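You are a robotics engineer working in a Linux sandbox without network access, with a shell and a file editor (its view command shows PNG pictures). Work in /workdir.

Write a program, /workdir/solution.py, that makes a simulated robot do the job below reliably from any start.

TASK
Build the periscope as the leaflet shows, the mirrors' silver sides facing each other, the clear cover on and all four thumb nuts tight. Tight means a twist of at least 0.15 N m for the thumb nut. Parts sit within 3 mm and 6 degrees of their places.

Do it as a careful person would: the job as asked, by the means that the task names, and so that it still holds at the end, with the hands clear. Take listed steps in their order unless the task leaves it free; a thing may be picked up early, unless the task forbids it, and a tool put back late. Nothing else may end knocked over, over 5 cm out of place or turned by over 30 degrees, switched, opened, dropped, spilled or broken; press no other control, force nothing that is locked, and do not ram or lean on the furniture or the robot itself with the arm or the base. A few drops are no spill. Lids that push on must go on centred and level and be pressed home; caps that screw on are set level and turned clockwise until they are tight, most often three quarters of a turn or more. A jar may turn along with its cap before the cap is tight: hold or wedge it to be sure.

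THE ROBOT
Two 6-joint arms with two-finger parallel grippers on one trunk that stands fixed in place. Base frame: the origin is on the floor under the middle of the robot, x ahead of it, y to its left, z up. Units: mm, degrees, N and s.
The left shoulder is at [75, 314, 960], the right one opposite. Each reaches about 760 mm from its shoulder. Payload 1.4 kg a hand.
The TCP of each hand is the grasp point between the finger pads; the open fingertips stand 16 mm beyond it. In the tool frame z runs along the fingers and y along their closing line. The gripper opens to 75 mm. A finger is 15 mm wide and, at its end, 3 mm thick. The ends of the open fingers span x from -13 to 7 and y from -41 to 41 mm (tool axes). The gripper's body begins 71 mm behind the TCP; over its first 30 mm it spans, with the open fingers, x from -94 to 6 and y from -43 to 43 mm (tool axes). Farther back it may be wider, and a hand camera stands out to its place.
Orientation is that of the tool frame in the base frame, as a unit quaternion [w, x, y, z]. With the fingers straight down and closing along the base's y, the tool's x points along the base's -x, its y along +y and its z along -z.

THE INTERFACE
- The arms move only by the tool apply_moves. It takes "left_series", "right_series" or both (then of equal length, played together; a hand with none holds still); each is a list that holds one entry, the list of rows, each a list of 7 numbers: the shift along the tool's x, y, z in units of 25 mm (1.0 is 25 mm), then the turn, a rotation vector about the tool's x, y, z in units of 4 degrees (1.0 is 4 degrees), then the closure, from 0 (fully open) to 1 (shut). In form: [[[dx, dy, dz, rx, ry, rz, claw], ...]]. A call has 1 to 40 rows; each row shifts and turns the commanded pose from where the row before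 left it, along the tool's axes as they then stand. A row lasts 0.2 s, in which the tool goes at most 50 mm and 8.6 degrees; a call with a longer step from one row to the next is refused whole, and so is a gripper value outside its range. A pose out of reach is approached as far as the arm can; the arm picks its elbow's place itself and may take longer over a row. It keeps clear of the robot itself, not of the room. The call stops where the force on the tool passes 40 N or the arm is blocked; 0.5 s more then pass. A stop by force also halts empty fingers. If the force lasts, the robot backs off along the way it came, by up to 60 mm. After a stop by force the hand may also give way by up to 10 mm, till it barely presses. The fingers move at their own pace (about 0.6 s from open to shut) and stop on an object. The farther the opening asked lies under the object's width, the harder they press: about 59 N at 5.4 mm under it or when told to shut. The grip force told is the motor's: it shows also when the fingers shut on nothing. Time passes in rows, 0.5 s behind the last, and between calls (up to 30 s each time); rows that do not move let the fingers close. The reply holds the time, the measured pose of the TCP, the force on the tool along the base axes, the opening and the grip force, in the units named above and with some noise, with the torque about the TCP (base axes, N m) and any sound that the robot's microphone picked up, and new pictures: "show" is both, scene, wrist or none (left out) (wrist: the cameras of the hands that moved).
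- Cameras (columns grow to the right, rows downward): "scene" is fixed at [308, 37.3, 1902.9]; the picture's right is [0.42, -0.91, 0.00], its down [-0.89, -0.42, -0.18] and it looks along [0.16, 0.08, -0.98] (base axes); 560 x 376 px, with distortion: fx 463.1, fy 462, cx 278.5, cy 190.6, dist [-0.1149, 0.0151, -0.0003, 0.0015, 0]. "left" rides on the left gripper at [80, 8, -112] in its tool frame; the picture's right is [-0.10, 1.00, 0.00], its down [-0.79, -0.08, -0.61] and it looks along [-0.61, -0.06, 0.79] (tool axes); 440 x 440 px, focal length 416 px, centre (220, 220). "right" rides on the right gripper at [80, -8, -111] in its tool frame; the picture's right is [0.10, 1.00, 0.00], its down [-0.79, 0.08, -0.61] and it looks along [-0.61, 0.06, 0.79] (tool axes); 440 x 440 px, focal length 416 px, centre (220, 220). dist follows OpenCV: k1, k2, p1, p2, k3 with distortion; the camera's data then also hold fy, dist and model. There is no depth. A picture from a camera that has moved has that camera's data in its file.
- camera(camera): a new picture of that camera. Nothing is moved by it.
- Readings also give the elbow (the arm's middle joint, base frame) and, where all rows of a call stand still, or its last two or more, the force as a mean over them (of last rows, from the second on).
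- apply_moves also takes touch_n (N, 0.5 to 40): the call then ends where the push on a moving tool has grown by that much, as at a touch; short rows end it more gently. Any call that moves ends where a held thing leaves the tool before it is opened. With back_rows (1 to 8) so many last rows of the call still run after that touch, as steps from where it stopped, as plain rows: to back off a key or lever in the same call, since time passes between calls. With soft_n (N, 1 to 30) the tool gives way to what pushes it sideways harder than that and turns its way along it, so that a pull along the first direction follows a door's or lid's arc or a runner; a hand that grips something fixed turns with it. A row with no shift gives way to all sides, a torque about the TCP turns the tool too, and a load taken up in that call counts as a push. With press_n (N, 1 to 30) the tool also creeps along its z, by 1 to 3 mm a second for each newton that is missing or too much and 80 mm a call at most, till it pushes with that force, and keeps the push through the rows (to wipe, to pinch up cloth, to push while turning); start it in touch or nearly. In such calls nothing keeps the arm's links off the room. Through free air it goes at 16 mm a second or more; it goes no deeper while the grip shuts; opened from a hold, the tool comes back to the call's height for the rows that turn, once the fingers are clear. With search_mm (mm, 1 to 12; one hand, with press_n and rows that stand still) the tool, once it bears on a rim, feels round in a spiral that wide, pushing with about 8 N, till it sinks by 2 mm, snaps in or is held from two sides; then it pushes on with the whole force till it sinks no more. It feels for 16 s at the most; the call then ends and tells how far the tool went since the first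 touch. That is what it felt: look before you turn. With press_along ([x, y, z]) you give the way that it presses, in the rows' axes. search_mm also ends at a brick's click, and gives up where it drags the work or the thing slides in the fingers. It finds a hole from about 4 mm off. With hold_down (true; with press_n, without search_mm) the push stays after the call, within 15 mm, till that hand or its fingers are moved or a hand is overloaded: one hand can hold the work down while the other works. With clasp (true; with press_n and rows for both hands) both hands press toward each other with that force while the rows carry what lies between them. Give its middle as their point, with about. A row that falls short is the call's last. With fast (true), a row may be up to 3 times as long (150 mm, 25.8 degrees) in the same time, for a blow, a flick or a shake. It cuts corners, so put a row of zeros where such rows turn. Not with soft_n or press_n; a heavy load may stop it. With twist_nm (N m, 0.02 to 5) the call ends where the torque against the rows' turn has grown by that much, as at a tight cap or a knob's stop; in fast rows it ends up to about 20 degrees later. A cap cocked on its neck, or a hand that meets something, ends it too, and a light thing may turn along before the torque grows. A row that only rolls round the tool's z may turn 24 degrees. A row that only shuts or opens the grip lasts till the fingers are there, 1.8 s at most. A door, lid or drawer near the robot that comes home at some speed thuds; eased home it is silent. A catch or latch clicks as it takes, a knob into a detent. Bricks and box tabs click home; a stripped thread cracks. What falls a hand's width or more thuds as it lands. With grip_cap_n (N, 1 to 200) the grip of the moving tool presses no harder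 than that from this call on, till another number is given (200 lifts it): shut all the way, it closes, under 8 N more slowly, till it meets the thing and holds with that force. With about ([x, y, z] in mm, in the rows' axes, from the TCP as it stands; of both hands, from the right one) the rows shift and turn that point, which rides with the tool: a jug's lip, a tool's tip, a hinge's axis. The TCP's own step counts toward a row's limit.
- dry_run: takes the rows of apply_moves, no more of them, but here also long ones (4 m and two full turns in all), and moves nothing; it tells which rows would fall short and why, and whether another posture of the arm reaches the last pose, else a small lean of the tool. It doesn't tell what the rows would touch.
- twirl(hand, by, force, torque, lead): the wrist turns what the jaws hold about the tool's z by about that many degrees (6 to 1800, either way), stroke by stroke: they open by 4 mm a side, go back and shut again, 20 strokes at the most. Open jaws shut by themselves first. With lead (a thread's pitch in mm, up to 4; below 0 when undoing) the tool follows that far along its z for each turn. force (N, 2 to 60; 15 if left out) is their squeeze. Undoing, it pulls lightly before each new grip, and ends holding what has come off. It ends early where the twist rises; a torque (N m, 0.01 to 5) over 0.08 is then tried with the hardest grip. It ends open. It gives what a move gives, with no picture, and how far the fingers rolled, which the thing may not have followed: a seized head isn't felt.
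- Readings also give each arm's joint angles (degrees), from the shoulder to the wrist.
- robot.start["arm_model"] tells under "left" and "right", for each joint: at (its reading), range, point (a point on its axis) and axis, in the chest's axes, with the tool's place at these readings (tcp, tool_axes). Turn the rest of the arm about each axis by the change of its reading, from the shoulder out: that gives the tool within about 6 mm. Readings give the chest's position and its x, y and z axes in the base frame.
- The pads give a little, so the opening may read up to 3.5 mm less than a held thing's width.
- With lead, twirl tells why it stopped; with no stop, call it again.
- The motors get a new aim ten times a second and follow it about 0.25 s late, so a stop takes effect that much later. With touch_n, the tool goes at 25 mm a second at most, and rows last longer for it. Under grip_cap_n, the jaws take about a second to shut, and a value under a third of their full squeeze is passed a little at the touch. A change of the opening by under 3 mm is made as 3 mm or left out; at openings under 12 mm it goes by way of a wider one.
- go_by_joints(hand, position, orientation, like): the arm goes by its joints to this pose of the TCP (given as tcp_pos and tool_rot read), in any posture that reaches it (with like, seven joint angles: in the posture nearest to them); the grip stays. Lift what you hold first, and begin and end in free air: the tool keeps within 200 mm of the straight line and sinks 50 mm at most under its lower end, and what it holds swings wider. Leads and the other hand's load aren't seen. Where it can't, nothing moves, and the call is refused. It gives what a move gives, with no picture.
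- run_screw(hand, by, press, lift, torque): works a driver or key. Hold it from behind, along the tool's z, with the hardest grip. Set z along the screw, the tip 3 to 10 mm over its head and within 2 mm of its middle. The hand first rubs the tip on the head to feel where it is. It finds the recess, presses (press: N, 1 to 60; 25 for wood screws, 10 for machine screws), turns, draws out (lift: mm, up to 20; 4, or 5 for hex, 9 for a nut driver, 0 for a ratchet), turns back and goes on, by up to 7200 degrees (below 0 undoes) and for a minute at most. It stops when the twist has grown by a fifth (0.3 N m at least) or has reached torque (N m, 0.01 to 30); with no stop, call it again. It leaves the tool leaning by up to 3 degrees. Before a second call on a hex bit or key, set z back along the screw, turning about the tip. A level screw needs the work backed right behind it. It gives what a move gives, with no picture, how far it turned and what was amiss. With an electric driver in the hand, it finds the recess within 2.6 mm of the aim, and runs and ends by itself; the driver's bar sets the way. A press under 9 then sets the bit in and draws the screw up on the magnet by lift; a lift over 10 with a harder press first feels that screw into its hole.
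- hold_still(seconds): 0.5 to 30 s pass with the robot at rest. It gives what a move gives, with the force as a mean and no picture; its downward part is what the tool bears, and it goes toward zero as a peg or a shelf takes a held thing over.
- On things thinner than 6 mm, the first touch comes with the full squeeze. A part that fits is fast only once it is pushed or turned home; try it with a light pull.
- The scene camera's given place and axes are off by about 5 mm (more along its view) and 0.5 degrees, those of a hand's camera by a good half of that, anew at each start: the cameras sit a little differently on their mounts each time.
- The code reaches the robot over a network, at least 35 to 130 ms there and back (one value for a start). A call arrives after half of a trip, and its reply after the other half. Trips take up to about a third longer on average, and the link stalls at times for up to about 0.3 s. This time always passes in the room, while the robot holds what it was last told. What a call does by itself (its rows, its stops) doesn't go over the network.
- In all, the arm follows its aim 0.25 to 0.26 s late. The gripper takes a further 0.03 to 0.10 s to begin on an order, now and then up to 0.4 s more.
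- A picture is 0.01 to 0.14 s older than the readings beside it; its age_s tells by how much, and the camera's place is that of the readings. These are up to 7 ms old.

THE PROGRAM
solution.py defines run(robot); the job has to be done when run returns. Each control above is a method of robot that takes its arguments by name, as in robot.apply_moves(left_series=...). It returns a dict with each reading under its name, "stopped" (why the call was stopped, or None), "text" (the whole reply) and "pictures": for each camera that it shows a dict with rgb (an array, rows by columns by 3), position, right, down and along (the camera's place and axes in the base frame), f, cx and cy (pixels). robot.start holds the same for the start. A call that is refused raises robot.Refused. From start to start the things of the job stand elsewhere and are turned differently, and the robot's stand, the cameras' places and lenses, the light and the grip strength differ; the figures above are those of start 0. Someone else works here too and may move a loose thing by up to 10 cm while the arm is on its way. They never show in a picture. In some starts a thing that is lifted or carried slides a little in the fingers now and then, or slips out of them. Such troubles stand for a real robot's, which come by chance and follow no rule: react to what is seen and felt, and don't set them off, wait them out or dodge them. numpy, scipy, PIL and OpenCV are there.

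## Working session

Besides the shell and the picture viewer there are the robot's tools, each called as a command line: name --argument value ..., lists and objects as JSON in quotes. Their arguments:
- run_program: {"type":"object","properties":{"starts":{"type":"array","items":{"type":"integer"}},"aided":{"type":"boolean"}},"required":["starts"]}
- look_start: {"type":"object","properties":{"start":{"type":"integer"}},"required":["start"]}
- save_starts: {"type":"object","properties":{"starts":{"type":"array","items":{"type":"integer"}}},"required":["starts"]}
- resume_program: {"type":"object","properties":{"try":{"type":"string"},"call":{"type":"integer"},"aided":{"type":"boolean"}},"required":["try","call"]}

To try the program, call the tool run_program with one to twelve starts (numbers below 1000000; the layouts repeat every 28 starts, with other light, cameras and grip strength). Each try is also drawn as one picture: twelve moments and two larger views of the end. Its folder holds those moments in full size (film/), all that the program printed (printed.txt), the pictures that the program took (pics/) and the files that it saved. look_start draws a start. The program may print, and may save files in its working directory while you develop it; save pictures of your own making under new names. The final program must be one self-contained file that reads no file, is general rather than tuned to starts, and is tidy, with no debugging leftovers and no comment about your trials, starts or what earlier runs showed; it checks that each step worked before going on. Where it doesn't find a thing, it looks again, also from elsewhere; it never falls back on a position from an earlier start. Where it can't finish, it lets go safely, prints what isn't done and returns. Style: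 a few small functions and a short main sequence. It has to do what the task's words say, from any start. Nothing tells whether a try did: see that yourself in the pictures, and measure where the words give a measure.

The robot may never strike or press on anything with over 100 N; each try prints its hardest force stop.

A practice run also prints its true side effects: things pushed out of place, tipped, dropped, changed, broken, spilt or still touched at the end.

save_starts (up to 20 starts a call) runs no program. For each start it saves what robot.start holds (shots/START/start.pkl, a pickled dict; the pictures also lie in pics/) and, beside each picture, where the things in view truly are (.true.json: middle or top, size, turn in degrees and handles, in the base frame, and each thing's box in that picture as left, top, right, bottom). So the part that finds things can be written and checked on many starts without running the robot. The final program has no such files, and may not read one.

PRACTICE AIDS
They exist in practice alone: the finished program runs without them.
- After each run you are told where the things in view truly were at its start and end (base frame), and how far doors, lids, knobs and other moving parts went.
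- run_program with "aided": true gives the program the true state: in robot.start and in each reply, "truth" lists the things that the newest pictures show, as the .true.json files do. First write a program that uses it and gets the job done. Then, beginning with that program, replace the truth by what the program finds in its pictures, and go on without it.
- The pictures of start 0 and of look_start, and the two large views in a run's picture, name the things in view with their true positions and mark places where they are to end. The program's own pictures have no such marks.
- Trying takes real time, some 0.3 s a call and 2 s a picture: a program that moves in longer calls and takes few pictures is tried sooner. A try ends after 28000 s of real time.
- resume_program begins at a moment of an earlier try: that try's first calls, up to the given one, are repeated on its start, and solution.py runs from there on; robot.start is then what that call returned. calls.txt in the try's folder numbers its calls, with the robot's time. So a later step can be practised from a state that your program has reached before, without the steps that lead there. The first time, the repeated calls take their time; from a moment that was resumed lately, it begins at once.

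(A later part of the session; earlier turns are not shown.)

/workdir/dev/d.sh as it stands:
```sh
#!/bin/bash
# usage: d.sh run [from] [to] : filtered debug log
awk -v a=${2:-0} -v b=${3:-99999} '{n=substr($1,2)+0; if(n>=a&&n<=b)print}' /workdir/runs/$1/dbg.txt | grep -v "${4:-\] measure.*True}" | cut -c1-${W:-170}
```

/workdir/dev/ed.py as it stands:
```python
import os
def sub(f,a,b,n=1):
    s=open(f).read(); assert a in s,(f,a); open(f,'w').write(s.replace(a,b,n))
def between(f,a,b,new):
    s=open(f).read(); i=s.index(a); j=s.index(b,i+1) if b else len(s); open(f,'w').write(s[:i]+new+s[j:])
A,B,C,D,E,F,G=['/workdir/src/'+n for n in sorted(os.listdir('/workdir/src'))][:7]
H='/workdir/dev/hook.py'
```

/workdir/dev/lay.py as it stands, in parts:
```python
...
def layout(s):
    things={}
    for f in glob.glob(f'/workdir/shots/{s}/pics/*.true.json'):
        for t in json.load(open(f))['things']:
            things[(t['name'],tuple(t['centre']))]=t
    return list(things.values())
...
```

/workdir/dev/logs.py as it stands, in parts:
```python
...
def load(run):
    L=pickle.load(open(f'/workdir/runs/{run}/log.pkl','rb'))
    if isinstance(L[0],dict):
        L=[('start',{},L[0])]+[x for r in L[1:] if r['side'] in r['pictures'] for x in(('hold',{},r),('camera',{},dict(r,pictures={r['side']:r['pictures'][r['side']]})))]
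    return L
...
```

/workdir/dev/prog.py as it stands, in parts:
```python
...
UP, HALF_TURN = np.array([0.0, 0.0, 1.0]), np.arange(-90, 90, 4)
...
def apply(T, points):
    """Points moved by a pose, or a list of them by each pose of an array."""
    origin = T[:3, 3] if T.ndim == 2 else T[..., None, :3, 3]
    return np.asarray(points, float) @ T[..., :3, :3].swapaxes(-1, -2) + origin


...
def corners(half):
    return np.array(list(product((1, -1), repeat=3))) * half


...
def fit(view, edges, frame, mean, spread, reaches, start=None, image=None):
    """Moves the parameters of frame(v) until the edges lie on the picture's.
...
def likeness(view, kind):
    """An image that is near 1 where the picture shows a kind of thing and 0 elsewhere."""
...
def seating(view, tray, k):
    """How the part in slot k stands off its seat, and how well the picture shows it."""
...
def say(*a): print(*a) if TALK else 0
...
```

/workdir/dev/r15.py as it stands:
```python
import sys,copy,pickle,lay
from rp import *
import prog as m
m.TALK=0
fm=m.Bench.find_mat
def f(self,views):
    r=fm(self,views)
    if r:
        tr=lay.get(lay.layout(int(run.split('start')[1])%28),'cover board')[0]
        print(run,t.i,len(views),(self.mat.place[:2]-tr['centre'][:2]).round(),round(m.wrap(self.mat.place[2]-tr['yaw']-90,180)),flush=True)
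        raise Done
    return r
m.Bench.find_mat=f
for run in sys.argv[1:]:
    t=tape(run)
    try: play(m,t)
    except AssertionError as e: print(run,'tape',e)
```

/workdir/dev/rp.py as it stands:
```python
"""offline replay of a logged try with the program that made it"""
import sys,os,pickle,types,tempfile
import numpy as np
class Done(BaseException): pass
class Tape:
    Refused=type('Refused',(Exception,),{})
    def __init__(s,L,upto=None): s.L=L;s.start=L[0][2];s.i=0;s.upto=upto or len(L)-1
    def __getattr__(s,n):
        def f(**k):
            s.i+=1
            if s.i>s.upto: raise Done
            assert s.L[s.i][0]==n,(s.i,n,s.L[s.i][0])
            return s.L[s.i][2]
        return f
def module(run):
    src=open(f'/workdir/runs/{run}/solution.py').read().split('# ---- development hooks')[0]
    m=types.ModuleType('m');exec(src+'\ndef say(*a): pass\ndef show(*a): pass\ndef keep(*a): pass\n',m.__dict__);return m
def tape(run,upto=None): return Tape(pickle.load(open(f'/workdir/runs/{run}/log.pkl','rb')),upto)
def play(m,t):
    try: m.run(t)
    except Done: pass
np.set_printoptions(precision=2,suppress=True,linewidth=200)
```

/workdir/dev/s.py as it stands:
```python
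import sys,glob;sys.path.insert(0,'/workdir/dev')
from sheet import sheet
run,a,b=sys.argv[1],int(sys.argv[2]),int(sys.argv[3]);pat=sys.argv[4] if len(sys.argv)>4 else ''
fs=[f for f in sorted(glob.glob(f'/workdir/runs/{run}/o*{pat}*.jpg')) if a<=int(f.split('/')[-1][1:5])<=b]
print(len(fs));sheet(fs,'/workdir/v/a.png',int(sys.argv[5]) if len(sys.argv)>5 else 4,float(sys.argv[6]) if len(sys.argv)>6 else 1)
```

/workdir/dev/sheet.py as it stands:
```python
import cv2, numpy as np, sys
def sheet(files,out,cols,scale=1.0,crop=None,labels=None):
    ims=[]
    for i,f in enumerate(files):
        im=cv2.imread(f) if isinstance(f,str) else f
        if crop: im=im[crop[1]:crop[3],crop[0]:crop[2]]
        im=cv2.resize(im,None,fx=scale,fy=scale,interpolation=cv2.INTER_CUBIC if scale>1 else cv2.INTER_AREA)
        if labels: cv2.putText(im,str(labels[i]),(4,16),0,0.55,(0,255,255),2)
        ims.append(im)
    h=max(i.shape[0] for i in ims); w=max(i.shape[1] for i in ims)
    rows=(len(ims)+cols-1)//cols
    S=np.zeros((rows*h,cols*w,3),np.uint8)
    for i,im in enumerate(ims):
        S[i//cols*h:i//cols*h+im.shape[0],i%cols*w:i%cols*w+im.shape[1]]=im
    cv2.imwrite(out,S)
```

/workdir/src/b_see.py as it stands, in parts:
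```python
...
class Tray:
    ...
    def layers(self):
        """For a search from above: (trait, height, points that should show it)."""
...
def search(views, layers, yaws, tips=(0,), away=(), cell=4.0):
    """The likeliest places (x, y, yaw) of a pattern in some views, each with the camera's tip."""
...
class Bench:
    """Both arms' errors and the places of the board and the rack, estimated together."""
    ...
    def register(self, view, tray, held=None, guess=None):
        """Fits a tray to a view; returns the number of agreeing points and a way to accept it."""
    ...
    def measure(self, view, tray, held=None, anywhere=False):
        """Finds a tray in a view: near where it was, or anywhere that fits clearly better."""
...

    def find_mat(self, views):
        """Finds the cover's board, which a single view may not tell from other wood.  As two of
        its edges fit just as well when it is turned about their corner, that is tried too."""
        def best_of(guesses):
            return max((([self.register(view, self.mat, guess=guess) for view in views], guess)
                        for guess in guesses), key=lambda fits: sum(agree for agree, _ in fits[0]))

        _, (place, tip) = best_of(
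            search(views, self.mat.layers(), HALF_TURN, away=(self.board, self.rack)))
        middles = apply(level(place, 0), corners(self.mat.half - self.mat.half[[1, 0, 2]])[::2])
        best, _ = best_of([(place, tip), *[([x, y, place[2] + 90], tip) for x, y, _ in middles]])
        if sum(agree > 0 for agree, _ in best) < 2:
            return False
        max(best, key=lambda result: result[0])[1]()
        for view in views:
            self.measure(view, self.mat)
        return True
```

```bash
cd /workdir; W=150 dev/d.sh 028_start143 660 745 'estimate' | tail -36; W=150 dev/d.sh 028_start143 385 425 'estimate' | head -24;  grep -E 'seating|feet' runs/028_start143/dbg.txt | cut -c1-120; python dev/s.py 028_start143 395 745 board 4 0.8
```

```text
[660]   thread 10 [-0.91 -2.66  6.09 -0.32  0.37 -0.17] [ 5.9  3.7 15. ] [-0.65, 0.25, -0.1]
[662] FAILED fit_cover () the cover does not go over the studs
[689] grasp r [-1.09  0.59 -1.03  0.02  0.18 -0.13] 21.7
[694] measure r board True [109, 174] [ 387.6   -83.61 -170.28] d [ 0.44 -3.98 -0.47] local [ 0.05 -0.62  0.24 -0.12 -0.01 -0.01]
[697] measure r board True [102, 158] [ 387.75  -83.85 -170.34] d [ 0.14 -0.24 -0.06] local [ 0.2  -0.42  0.37 -0.09 -0.04 -0.06]
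[700] measure r board True [94, 160] [ 387.74  -83.91 -170.34] d [-0.01 -0.06  0.  ] local [ 0.02 -0.22  0.29 -0.05 -0.02  0.  ]
[700] in hand cover [ 1.39  0.08  1.59 -0.2   0.69  0.01]
[707]   thread 0 [-0.65  0.04 10.87  0.09 -0.11  0.08] [-0.4  0.4 -1.7] [-0.05, 0.04, -0.01]
[708]   thread 0 [-0.75 -0.16  8.09  0.09 -0.11  0.08] [3.5 3.3 7.7] [-0.39, 0.07, 0.03]
[709]   thread 3 [-1.24 -0.15  7.31  0.2   0.01  0.08] [ 6.4  4.1 13.7] [-0.56, 0.27, 0.08]
[710]   thread 4 [-1.43  0.05  7.03  0.31  0.02  0.07] [ 6.   4.8 12.9] [-0.65, 0.39, 0.13]
[711]   thread 6 [-1.33 -0.55  6.94  0.31  0.01 -0.04] [ 5.8  3.9 14.4] [-0.54, 0.29, 0.06]
[712]   thread 6 [-0.9  -0.84  7.21  0.17  0.35 -0.16] [ 5.   3.7 12.2] [-0.54, 0.36, 0.05]
[713]   thread 8 [-1.2  -2.42  6.98 -0.17  0.43 -0.17] [ 5.2  2.8 11.9] [-0.55, 0.36, 0.02]
[714]   thread 10 [-1.14 -4.09  6.7  -0.96  0.27 -0.51] [ 5.3  3.1 13.4] [-0.53, 0.28, -0.08]
[719] measure r board True [98, 174] [ 387.76  -88.83 -171.18] d [ 0.02 -4.91 -0.84] local [ 0.03 -0.62  0.31 -0.1  -0.01 -0.03]
[722] measure r board True [105, 162] [ 388.17  -89.65 -171.32] d [ 0.41 -0.82 -0.13] local [ 0.41 -0.98  0.25 -0.14 -0.05 -0.11]
[725] measure r board True [100, 158] [ 388.23  -89.78 -171.35] d [ 0.06 -0.13 -0.03] local [ 0.15 -0.32  0.3  -0.05 -0.03 -0.05]
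[725] in hand cover [ 1.42  0.05  1.8  -0.29  0.69 -0.16]
[728]   thread 0 [ 0.23 -0.54  9.3   0.11  0.09  0.06] [ 0.4  0.7 -1.3] [-0.06, 0.01, 0.01]
[729]   thread 0 [-0.46 -1.12  7.32  0.1   0.2   0.05] [ 3.9  3.6 14.2] [-0.58, 0.15, 0.0]
[730]   thread 3 [-1.09 -0.03  6.64  0.12 -0.13 -0.05] [ 6.2  3.8 15.8] [-0.65, 0.3, 0.04]
[731]   thread 4 [-0.94  0.08  6.54  0.2   0.44  0.05] [ 4.7  4.  14.8] [-0.59, 0.29, 0.07]
[732]   thread 6 [-1.07 -0.22  6.26  0.22  0.1  -0.06] [ 6.2  2.8 15.8] [-0.62, 0.29, 0.1]
[733]   thread 6 [-1.44 -0.81  6.17  0.32  0.44 -0.06] [ 5.9  3.3 14.8] [-0.56, 0.3, 0.04]
[734]   thread 8 [ 0.14 -0.84  3.98  0.46 -0.01 -0.05] [ 5.6  3.4 11.4] [-0.51, 0.36, -0.07]
[735]   thread 10 [ 0.65 -3.59 -1.59 -0.46  0.16 -0.41] [ 6.  -0.1  6.4] [0.24, 0.43, -0.14]
[741] measure r board True [195, 318] [ 390.01  -96.79 -172.02] d [ 1.79 -7.01 -0.67] local [ 0.09 -0.46  0.06  0.01  0.01 -0.02]
[741] cover seat [-0.44  0.82 -0.66  0.16  0.07  0.05] 0.986013986013986
[741] DONE the cover
[741] TIME 1084.6 1229.2 real 1554 cpu 52
[396] grasp r [-1.15  0.28 -0.83  0.04  0.06  0.17] 21.7
[401] measure r board True [107, 176] [ 373.36  -34.   -161.27] d [1.1  0.35 0.04] local [ 1.24 -0.1   0.87 -0.04 -0.19 -0.05]
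[404] measure r board True [101, 160] [ 374.1   -33.68 -161.25] d [0.74 0.31 0.02] local [ 1.19  0.03  0.83 -0.03 -0.13 -0.04]
[407] measure r board True [89, 160] [ 374.45  -33.45 -161.19] d [0.35 0.24 0.06] local [ 0.55  0.2   1.13  0.01 -0.04  0.06]
[407] in hand cover [ 1.18  0.01  1.38 -0.2   0.53 -0.34]
[413]   thread 0 [-1.51  0.24 11.12  0.14  0.09  0.22] [-1.2 -1.9 -1.8] [-0.06, 0.01, 0.0]
[414]   thread 0 [-1.6   0.15  8.73  0.01  0.18  0.22] [5.1 4.3 9.9] [-0.43, 0.1, 0.0]
[415]   thread 3 [-1.82 -0.17  8.09  0.51 -0.09  0.  ] [ 4.6  4.5 12.3] [-0.61, 0.21, 0.02]
[416]   thread 4 [-1.8   0.23  7.78  0.36  0.12 -0.  ] [ 4.6  4.3 12. ] [-0.59, 0.24, 0.02]
[417]   thread 6 [-1.79 -0.06  7.99  0.46  0.25 -0.  ] [ 5.8  5.1 12.5] [-0.58, 0.19, 0.02]
[418]   thread 6 [-1.78 -0.15  7.87  0.2   0.44 -0.12] [ 5.3  3.6 11.6] [-0.57, 0.23, -0.01]
[419]   thread 8 [-1.69 -1.14  7.97  0.1   0.31 -0.37] [ 5.8  3.7 11.9] [-0.61, 0.27, -0.05]
[420]   thread 10 [-1.52 -3.22  7.61 -0.56  0.1  -0.49] [ 5.2  2.6 12.7] [-0.54, 0.2, -0.14]
[425] measure r board True [96, 174] [ 374.68  -37.57 -162.2 ] d [ 0.23 -4.12 -1.01] local [ 0.16 -0.65  0.43 -0.12 -0.05 -0.03]
[116]   feet [ 0.04  0.18 -0.31 -0.17]
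[122] seating 0 [-0.2  -0.33  0.12 -0.69 -0.93  0.22] 1.0
[155]   feet [0.47 0.38 0.46 0.37]
[161] seating 1 [-0.05  0.01 -0.15  0.4   0.52 -0.27] 1.0
[188]   feet [3.3  3.29 1.1  1.09]
[194] seating 2 [ 0.04  0.32 -1.4  -0.52 -2.41  0.05] 0.9866666666666667
[226]   feet [-1.5  -1.52 -2.94 -2.96]
[232] seating 3 [-0.01  0.02  0.33 -0.28  0.47 -0.18] 1.0
[263]   feet [-0.29 -0.25  0.68  0.72]
[269] seating 4 [ 0.05 -0.07  1.37 -0.48 -1.38 -0.19] 0.9882352941176471
[299]   feet [-0.5  -0.49  0.33  0.34]
[305] seating 5 [ 0.02  0.11 -0.21  0.47  0.16 -0.02] 0.8970588235294118
[338]   feet [1.68 1.67 0.62 0.6 ]
[344] seating 6 [-0.05  0.03  0.63  0.11 -0.21 -0.08] 1.0
[375]   feet [-1.13 -1.19 -1.25 -1.31]
[381] seating 7 [-0.15 -0.04 -0.46  0.07  0.06  0.17] 1.0
34
```

View /workdir/v/a.png

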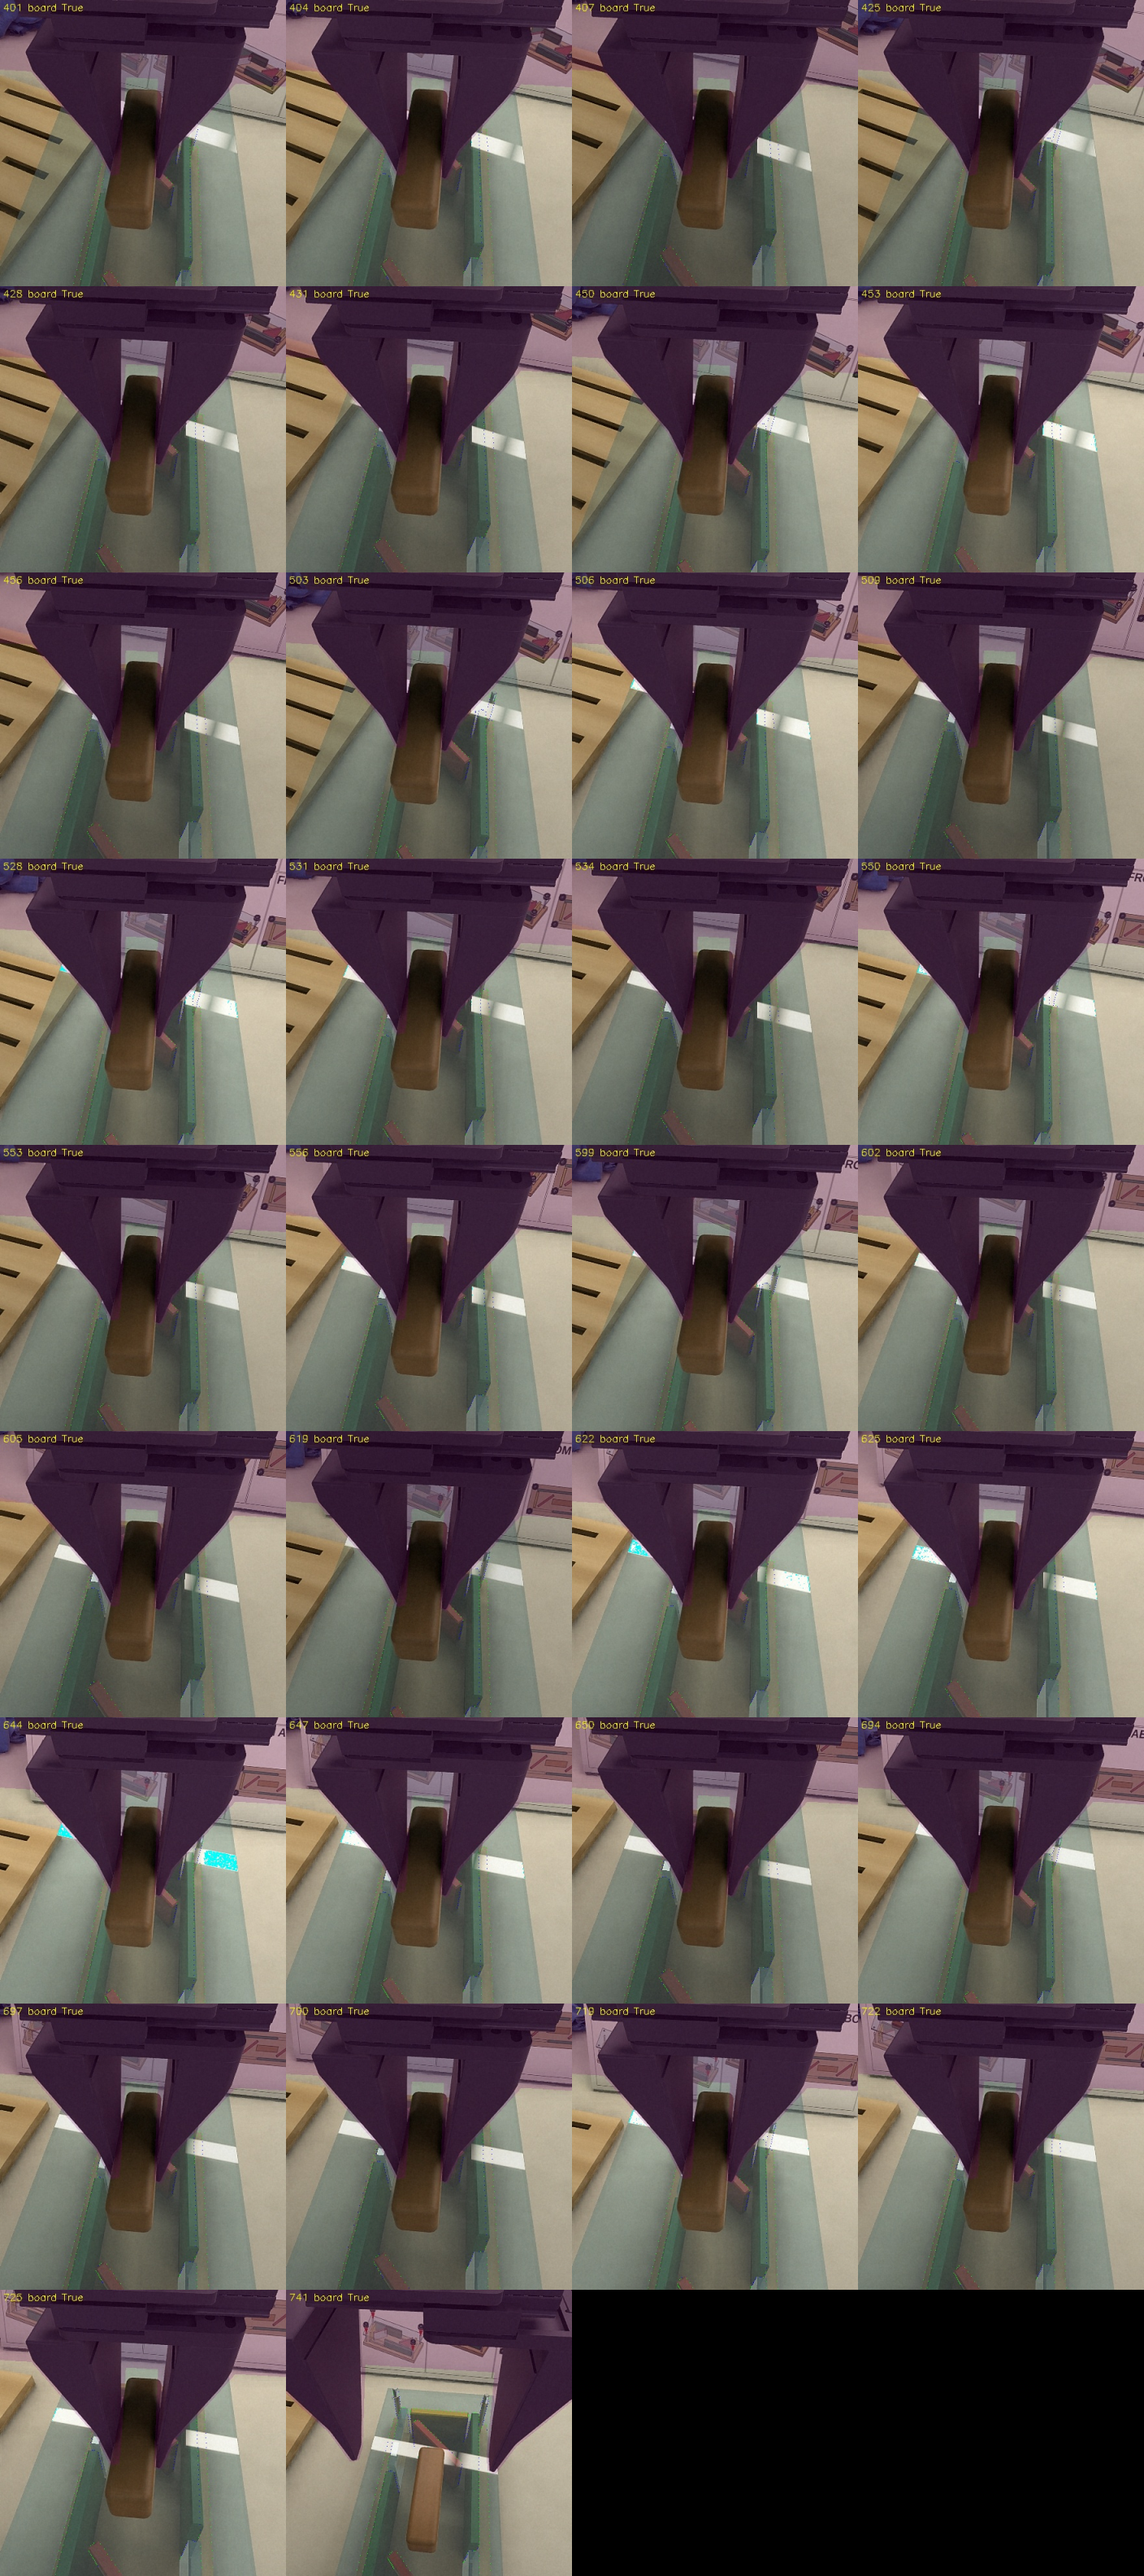

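```bash
cd /workdir; cat /tmp/a1.txt /tmp/a2.txt; for r in runs/02[238]_start*; do echo "$(basename $r) $(grep thread $r/dbg.txt | head -9 | python3 -c "
import sys,re
print(' '.join(l.split('[')[2].replace(']',' ').split()[2] for l in sys.stdin))") $(grep -B3 'in hand cover' $r/dbg.txt | grep -m1 measure | cut -c1-80) $(grep -B6 -m1 'in hand cover' $r/dbg.txt | grep measure | tail -1 | sed 's/.*\] \[\(.*\)\] d.*/\1/')"; done; cd dev; python - <<'EOF'
import pickle
L=pickle.load(open('/workdir/runs/028_start143/log.pkl','rb'))
for i in (410,413,414,415,420,728,729,733,734,735):
    r=L[i][2];print(i,r['right_joint angles'],r['right_elbow'],r['right_tcp_pos'],r['right_force'],[l for l in r['text'].split('\n') if 'allow' in l or 'stop' in l])
print([ (a['range']) for a in [L[0][2]['arm_model']['right']]])
EOF
```

```text
028_start143 55 4 [-0. -1.] 0
028_start144 61 5 [-3. -5.] 0
023_start101 55 4 [1. 0.] 0
022_start106 6.79 3.23 -1.07  449.28  58.76  28.33
022_start64 11.93 6.67 0.91  448.04  53.7   29.1 
022_start68 12.04 6.04 0.52  437.96  68.1  -84.89
022_start73 14.44 12.24 5.61 2.16 1.53  422.31 112.08  -1.21
022_start76 10.03 5.64 0.14  445.98  89.24 -97.45
022_start80 10.49 4.91 -1.06  444.85  88.75 -85.35
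023_start101 16.55 15.12 6.4 2.72 0.33  423.62 101.37   3.63
023_start112 11.36 7.08 1.3  475.75 123.09  41.65
023_start114 10.27 6.19 0.43  455.52  77.5   57.41
023_start115 11.31 6.45 0.6   373.33  -32.29 -161.89
023_start116   
023_start128 11.18 4.21 -0.11  445.54  51.69  25.76
023_start130 12.42 5.96 -0.06  442.76 124.18   8.69
023_start137 12.72 8.83 4.55 -1.05  441.55  78.52 -85.97
028_start143 11.12 8.73 8.09 7.78 7.99 7.87 7.97 7.61 12.35   374.45  -33.45 -161.19
028_start144 13.23 8.96 4.95 0.21  360.67 -17.58   1.78
028_start147 7.07 -0.61   428.42   39.55 -124.29
028_start149 10.99 5.98 -0.13  453.35  64.24  25.69
028_start150 17.12 16.92 9.59 6.35 1.91  446.09  47.46  28.82
028_start154 16.02 15.72 7.39 0.75  445.45  44.41  31.41
028_start159 12.67 9.88 6.26 1.48  442.73  37.22  36.85
028_start161 10.79 3.62 -0.52  399.29  47.78 174.5 
028_start163 12.58 6. -0.38   447.07   70.1  -108.19
028_start166 10.63 3.94 -0.52  425.32  21.2   23.11
410 [39.0, 44.7, 0.0, 71.4, 64.7, 92.2, 20.1] [220.1, -171.1, 1148.2] [371.1, -36.9, 853.8] [-1.4, -0.4, -2.2] ["right joints allow a turn about the tool's z of: [100.0, -140.0]"]
413 [39.2, 44.9, 0.0, 73.1, 62.7, 92.1, 20.2] [219.9, -169.2, 1147.0] [369.0, -35.9, 844.7] [-1.2, -1.9, -1.8] ["right joints allow a turn about the tool's z of: [100.0, -140.0]"]
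414 [39.2, 45.1, 0.0, 73.3, 62.4, 92.1, 20.1] [220.1, -169.0, 1146.0] [368.9, -36.0, 842.3] [5.1, 4.3, 9.9] ["right joints allow a turn about the tool's z of: [100.0, -140.0]"]
415 [39.1, 44.6, 0.0, 74.4, 61.4, 91.9, 20.2] [219.1, -169.8, 1148.1] [368.7, -36.3, 841.6] [4.6, 4.5, 12.3] ["right joints allow a turn about the tool's z of: [100.0, -140.0]"]
420 [39.0, 45.1, 0.0, 73.7, 62.5, 92.5, 20.6] [220.9, -170.1, 1146.0] [369.0, -39.4, 841.2] [5.2, 2.6, 12.7] ["right joints allow a turn about the tool's z of: [100.0, -140.0]"]
728 [31.0, 39.9, 0.0, 82.4, 58.8, 92.0, 22.6] [222.1, -203.0, 1162.9] [382.8, -93.6, 842.2] [0.4, 0.7, -1.3] ["right joints allow a turn about the tool's z of: [90.0, -140.0]"]
729 [30.9, 39.9, 0.0, 83.0, 58.4, 92.0, 22.6] [222.1, -203.0, 1162.9] [382.1, -94.2, 840.2] [3.9, 3.6, 14.2] ["right joints allow a turn about the tool's z of: [90.0, -140.0]"]
733 [30.9, 40.0, 0.0, 83.0, 58.3, 91.6, 22.6] [222.9, -203.1, 1161.7] [381.1, -93.9, 839.0] [5.9, 3.3, 14.8] ["right joints allow a turn about the tool's z of: [90.0, -140.0]"]
734 [30.8, 40.1, 0.0, 83.4, 57.5, 91.8, 22.5] [222.9, -203.1, 1161.7] [382.7, -93.9, 836.8] [5.6, 3.4, 11.4] ["right joints allow a turn about the tool's z of: [90.0, -140.0]"]
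735 [30.7, 40.7, 0.0, 83.7, 57.1, 92.4, 22.8] [225.0, -202.1, 1159.9] [383.2, -96.7, 831.3] [6.0, -0.1, 6.4] ["right joints allow a turn about the tool's z of: [90.0, -140.0]"]
[[[-148.0, 173.0], [-88.0, 118.0], [0.0, 0.0], [2.0, 175.0], [-88.0, 88.0], [2.0, 178.0], [-118.0, 118.0]]]
```

```bash
cd /workdir; W=150 dev/d.sh 028_start143 175 196 'estimate'; python dev/s.py 028_start143 194 381 loc 3 1; cat /tmp/a1.txt /tmp/a2.txt
```

```text
[176] measure l board True [115, 128] [ 375.6   -34.24 -161.58] d [0.46 0.35 0.01] local [ 0.73  0.69  0.34  0.13 -0.13  0.01]
[179] measure l board True [135, 151] [ 376.25  -33.78 -161.54] d [0.65 0.46 0.04] local [ 0.88  0.82  0.55  0.05 -0.04  0.07]
[182] measure l board True [159, 179] [ 376.34  -33.47 -161.55] d [ 0.09  0.31 -0.01] local [ 0.01  0.48  0.31 -0.09  0.1   0.02]
[182] in hand long wall [-1.07 -0.04  0.43  0.03  1.04 -0.06]
[186]   corner [4.  0.  3.5 5. ] [-2.85 -1.78  5.32 -0.03  4.61 -0.17] [ 1.  -0.9  4.8]
[187]   corner [-6.   0.   6.5  5. ] [ 1.34 -0.22  5.81 -0.02  5.46 -0.15] [ 4.5 -3.8  1.6]
[188]   corner [-1.   0.  -3.5  0. ] [ 4.86  0.17  3.29  0.04 -0.8   0.23] [-4.4  0.7 10.3]
[188]   feet [3.3  3.29 1.1  1.09]
[191] insert True board 2
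[194] measure l board True [196, 236] [ 377.27  -33.21 -161.32] d [0.93 0.25 0.23] local [-0.01  0.36  0.43  0.14  0.03  0.  ]
[194] seating 2 [ 0.04  0.32 -1.4  -0.52 -2.41  0.05] 0.9866666666666667
[194] DONE the long wall in groove 3
[194] TIME 289.1 148.7 real 364 cpu 36
6
028_start143 55 4 [-0. -1.] 0
028_start144 61 5 [-3. -5.] 0
023_start101 55 4 [1. 0.] 0
023_start112 70 4 [7. 5.] 0
```

View /workdir/v/a.png

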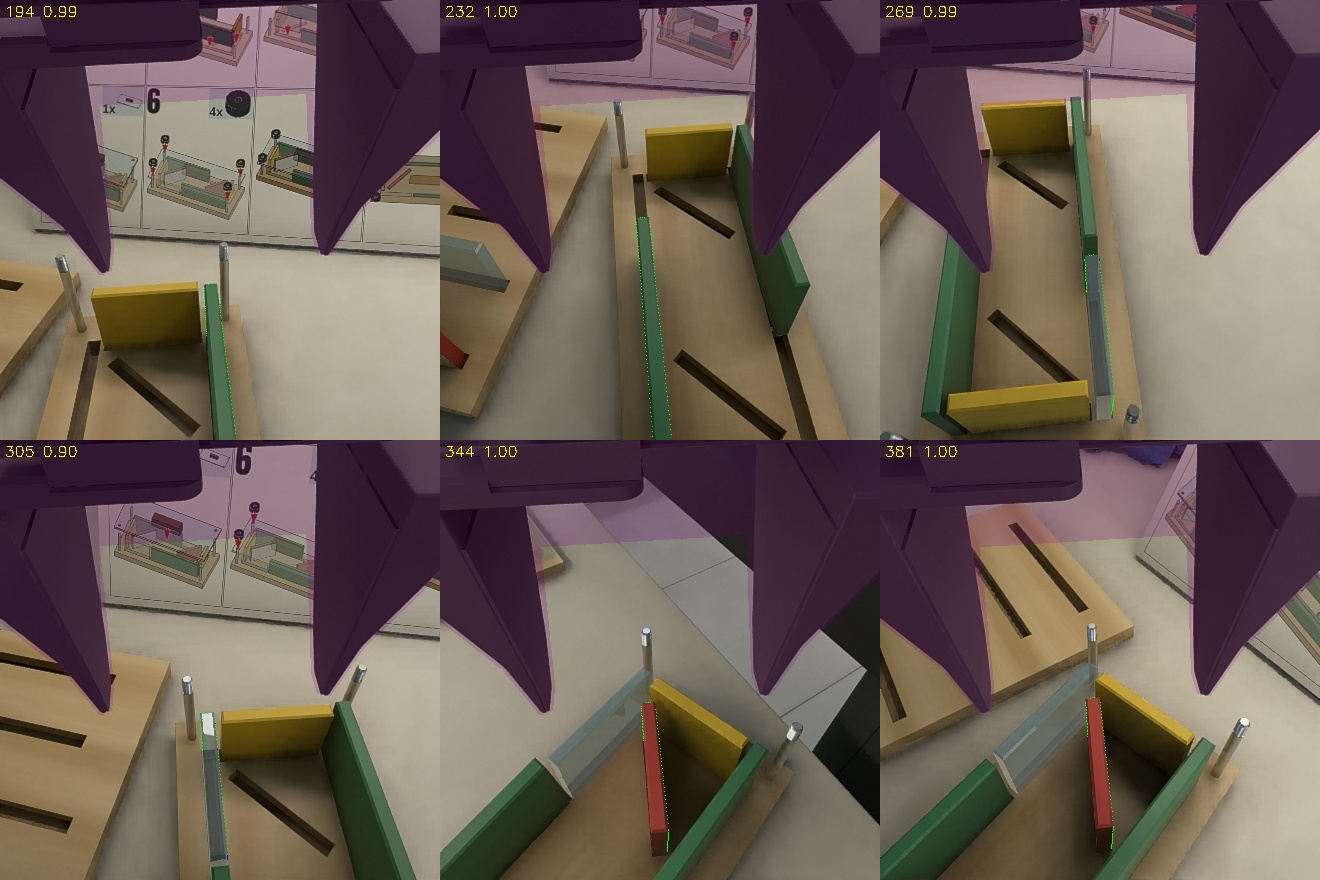

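```bash
cd /workdir; cat runs/02[2-8]_start*/dbg.txt | grep seating | python3 -c "
import sys,numpy as np
np.set_printoptions(precision=2,suppress=True,linewidth=200)
R={}
for l in sys.stdin:
    a=l.replace('[',' ').replace(']',' ').split();R.setdefault(int(a[2])//2,[]).append([float(x) for x in a[3:]])
for k,v in R.items():
    v=np.array(v);print(k,len(v),'z',np.sort(v[:,2])[[0,1,2,-3,-2,-1]],'pitch',np.sort(abs(v[:,4]))[-8:],'roll',np.sort(abs(v[:,3]))[-4:],'share',np.sort(v[:,6])[:4])
"; cat runs/02[2-8]_start*/dbg.txt | grep feet | python3 -c "
import sys,numpy as np
v=np.array([[float(x) for x in l.replace('[',' ').replace(']',' ').split()[2:]] for l in sys.stdin]);print(len(v),np.sort(v.max(1))[-20:])"
cd dev; cat > r16.py <<'EOF'
import sys
from rp import *
run=sys.argv[1]
m=module(run);t=tape(run,int(sys.argv[2]))
me=m.Bench.measure
def f(self,view,tray,held=None,anywhere=False):
    r=me(self,view,tray,held,anywhere)
    if r and tray is self.board and tray.filled[2] and held is None:
        off,share=m.seating(view,tray,2);print(t.i,off,round(share,2),flush=True)
    return r
m.Bench.measure=f
play(m,t)
EOF
time python r16.py 028_start143 382; cat /tmp/a1.txt /tmp/a2.txt
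```

```text
0 48 z [-1.46 -1.16 -0.94  1.97  2.07  2.21] pitch [1.06 1.06 1.17 1.24 1.33 1.48 1.51 1.57] roll [0.74 0.75 0.78 0.98] share [0.87 0.88 0.89 0.91]
1 49 z [-1.4  -1.39 -1.39  0.82  1.01  1.07] pitch [1.01 1.23 1.25 1.37 1.42 1.81 1.93 2.41] roll [0.61 0.63 0.77 0.92] share [0.91 0.93 0.94 0.94]
2 49 z [-0.72 -0.72 -0.66  1.9   2.02  2.28] pitch [1.72 1.73 1.78 1.88 1.89 2.2  2.27 2.67] roll [0.56 0.57 0.65 0.67] share [0.85 0.9  0.92 0.92]
3 46 z [-1.08 -0.95 -0.73  1.26  1.34  1.87] pitch [1.21 1.26 1.38 1.58 1.62 1.79 2.26 2.87] roll [0.86 0.94 0.94 1.09] share [0.71 0.77 0.78 0.8 ]
195 [1.81 1.84 1.9  1.91 1.92 2.04 2.05 2.11 2.12 2.17 2.19 2.24 2.26 2.28
 2.44 3.15 3.3  7.44 8.1  8.82]
194 [ 0.04  0.32 -1.4  -0.52 -2.41  0.05] 0.99
232 [ 1.05  0.7  -0.29 -4.33 -2.38  0.78] 0.59
269 [-0.01  0.24  0.63  0.05 -2.23  0.07] 1.0
305 [ 0.02  0.09  3.74 -1.23 -3.83  0.09] 1.0
344 [ 0.28  0.04  5.24 -1.13 -4.45 -0.1 ] 1.0
381 [-0.02 -0.08  2.93  0.29 -2.4  -0.26] 0.99
028_start143 55 4 [-0. -1.] 0
028_start144 61 5 [-3. -5.] 0
028_start147 55 4 [-1. -0.] 1
028_start149 56 4 [13.  5.] 1
028_start150 55 4 [ 7. -0.] 0
028_start154 55 4 [-3. -7.] -1
023_start101 55 4 [1. 0.] 0
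023_start112 70 4 [7. 5.] 0
023_start114 55 4 [ 8. -0.] 1
023_start115 55 4 [-0. -1.] 0
023_start116 58 4 [ 28. -34.] 90
real	0m50.574s
user	0m30.855s
sys	0m0.162s
```

```bash
cd /workdir/dev; cat > r17.py <<'EOF'
# store the bench and the views at each find_mat / look_for_nuts
import sys,copy,pickle,lay,glob
from rp import *
import prog as m
m.TALK=0
fm=m.Bench.find_mat
def f(self,views):
    tr=lay.get(lay.layout(int(run.split('start')[1])%28),'cover board')[0]
    print('truth',tr['centre'],tr['yaw']+90,'call',t.i)
    reg=self.register
    def g(view,tray,held=None,guess=None):
        r=reg(view,tray,held,guess)
        if guess is not None: print('   ',np.array(guess[0]),r[0],LAST[0]) 
        return r
    self.register=g
    r=fm(self,views);del self.register
    import cv2
    ims=[np.hstack([np.uint8(v.rgb)[::-1,::-1,::-1] for v in views]),np.hstack([np.uint8(np.dstack([m.likeness(v,'table'),m.likeness(v,'wood'),m.likeness(v,'wood')])*255)[::-1,::-1] for v in views])]
    cv2.imwrite('/workdir/v/a.png',cv2.resize(np.vstack(ims),None,fx=.7,fy=.7))
    if r: raise Done
    return r
LAST=[0];fit=m.fit
def fit2(*a,**k):
    o=fit(*a,**k);LAST[0]=o[2:];return o
m.fit=fit2
m.Bench.find_mat=f
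for run in sys.argv[1:]:
    t=tape(run)
    play(m,t)
EOF
python r17.py 023_start116 | tail -21
```

```text
    [ 490.4  -342.31   62.  ] 0 (29, 260)
    [ 494.4  -394.31    6.  ] 0 (99, 231)
    [ 494.4  -394.31    6.  ] 0 (0, 0)
    [ 494.4  -394.31    6.  ] 63 (63, 70)
    [ 494.4  -394.31    6.  ] 0 (85, 251)
    [ 527.37 -421.01   96.  ] 0 (42, 181)
    [ 527.37 -421.01   96.  ] 0 (16, 74)
    [ 527.37 -421.01   96.  ] 0 (50, 64)
    [ 527.37 -421.01   96.  ] 0 (37, 240)
    [ 521.1  -361.34   96.  ] 0 (45, 253)
    [ 521.1  -361.34   96.  ] 0 (19, 102)
    [ 521.1  -361.34   96.  ] 0 (17, 109)
    [ 521.1  -361.34   96.  ] 0 (28, 275)
    [ 467.7  -427.28   96.  ] 102 (102, 181)
    [ 467.7  -427.28   96.  ] 0 (12, 13)
    [ 467.7  -427.28   96.  ] 70 (70, 70)
    [ 467.7  -427.28   96.  ] 0 (54, 254)
    [ 461.43 -367.61   96.  ] 0 (75, 244)
    [ 461.43 -367.61   96.  ] 0 (13, 90)
    [ 461.43 -367.61   96.  ] 0 (27, 114)
    [ 461.43 -367.61   96.  ] 0 (33, 288)
```

View /workdir/v/a.png

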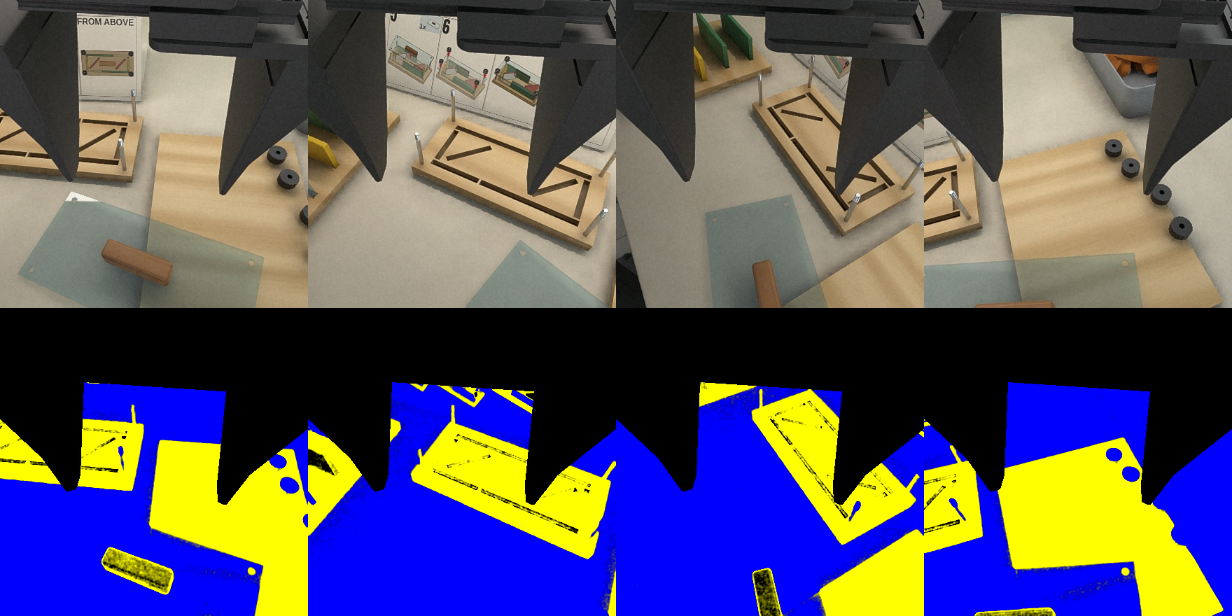

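```bash
pkill -f r15.py; cd /workdir/dev; cat > /tmp/e1.py <<'EOF'
from ed import *
between(B,'    def find_mat(self, views):','        for view in views:\n            self.measure(view, self.mat)','''    def find_mat(self, views):
        """Finds the cover's board, which a single view may not tell from other wood.  As two of
        its edges fit just as well when it is turned about their corner, that is tried next."""
        mat = self.mat
        guesses = search(views, mat.layers(), HALF_TURN, away=(self.board, self.rack))
        for favour in (1, 1.15):
            results = [[self.register(view, mat, guess=guess) for view in views]
                       for guess in guesses]
            scores = [sum(agree for agree, _ in result) for result in results]
            say('mat', scores)
            best = results[np.argmax([favour * scores[0], *scores[1:]])]
            if sum(agree > 0 for agree, _ in best) < 2:
                return False
            max(best, key=lambda result: result[0])[1]()
            turned = apply(mat.pose, corners(mat.half - mat.half[[1, 0, 2]])[::2])
            guesses = [(mat.place.copy(), 0), *[([x, y, mat.place[2] + 90], 0) for x, y, _ in turned]]
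''')
sub(B,'''            self.measure(view, self.mat)
        return True''','''            self.measure(view, mat)
        return True''')
sub(B,'''            turned = apply(mat.pose, corners(mat.half - mat.half[[1, 0, 2]])[::2])
            guesses = [(mat.place.copy(), 0), *[([x, y, mat.place[2] + 90], 0) for x, y, _ in turned]]
''','''            middles = apply(mat.pose, corners(mat.half - mat.half[[1, 0, 2]])[::2])
            guesses = [(mat.place.copy(), 0)]
            guesses += [([x, y, mat.place[2] + 90], 0) for x, y, _ in middles]
''')
EOF
PYTHONPATH=. python /tmp/e1.py; python build.py dev; cat build.py; sed -i 's/^m.TALK=0/m.say=lambda *a: print("   ",*a) if a[0]=="mat" else None/' r15.py
cd ../runs; A="028_start149 028_start163 028_start161 028_start159 028_start166 028_start143 028_start144 028_start147 028_start150 028_start154 022_start106 022_start64"; B="023_start116 023_start128 023_start130 023_start137 023_start101 023_start112 023_start114 023_start115 022_start68 022_start73 022_start76 022_start80"; cd ../dev; export OMP_NUM_THREADS=1 OPENBLAS_NUM_THREADS=1; (python r15.py $A > /tmp/a1.txt 2>&1 &) ; (python r15.py $B > /tmp/a2.txt 2>&1 &)
cd ..; for r in runs/02[38]_start*; do echo "$(basename $r) $(grep "measure r cover's board" $r/dbg.txt | awk '{c[$1]++; if($6=="True") t[$1]++} END{for(k in c) if(c[k]>=5) printf "%s%d/%d ",k,t[k],c[k]}')"; done
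```

```text
import sys,glob,re
src=''.join(open(f).read() for f in sorted(glob.glob('/workdir/src/*.py')))
open('/workdir/dev/prog.py','w').write(src+'\ndef say(*a): print(*a) if TALK else 0\nTALK=1\ndef show(*a): pass\n')
if len(sys.argv)>1:
    src+='\n\n'+open('/workdir/dev/hook.py').read()
    for f in sys.argv[1:]:
        if f!='dev': src+='\n\n'+open(f).read()
else:
    src=''.join(l for l in src.splitlines(True) if not re.match(r'\s*(say|show|keep)\(',l) and not l.rstrip().endswith('# dev'))
open('/workdir/solution.py','w').write(src)
023_start101 [750]5/5 [631]5/5 [473]5/5 [923]5/5 
023_start112 [1017]5/5 [866]5/5 [661]5/5 [539]5/5 
023_start114 [897]5/5 [736]5/5 [461]5/5 [578]5/5 
023_start115 [579]5/5 [452]5/5 [728]5/5 [857]5/5 
023_start116 [70]5/8 
023_start128 [1039]5/5 [550]5/5 [833]5/5 [707]5/5 
023_start130 [463]5/5 [777]5/5 [954]5/5 [614]5/5 
023_start137 [986]5/5 [1068]5/5 [480]5/5 [1126]5/5 [1041]5/5 [955]5/5 [764]5/5 [644]5/5 
028_start143 [1031]5/5 [881]5/5 [1177]5/5 [756]5/5 
028_start144 [888]5/5 [488]5/5 [610]5/5 [765]5/5 [70]5/8 
028_start147 [859]5/5 [556]5/5 [442]5/5 [710]5/5 
028_start149 [541]2/5 [724]2/5 
028_start150 [990]5/5 [813]5/5 [537]5/5 [692]5/5 
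028_start154 [794]5/5 [515]5/5 [1005]5/5 [975]5/5 [672]5/5 
028_start159 [723]5/5 [564]5/5 [874]5/5 [1112]5/5 
028_start161 [442]5/5 [846]5/5 [730]5/5 [575]5/5 
028_start163 [767]5/5 [884]5/5 [609]5/5 [490]5/5 
028_start166 [1005]5/5 [827]5/5 [665]5/5 [548]5/5 
```

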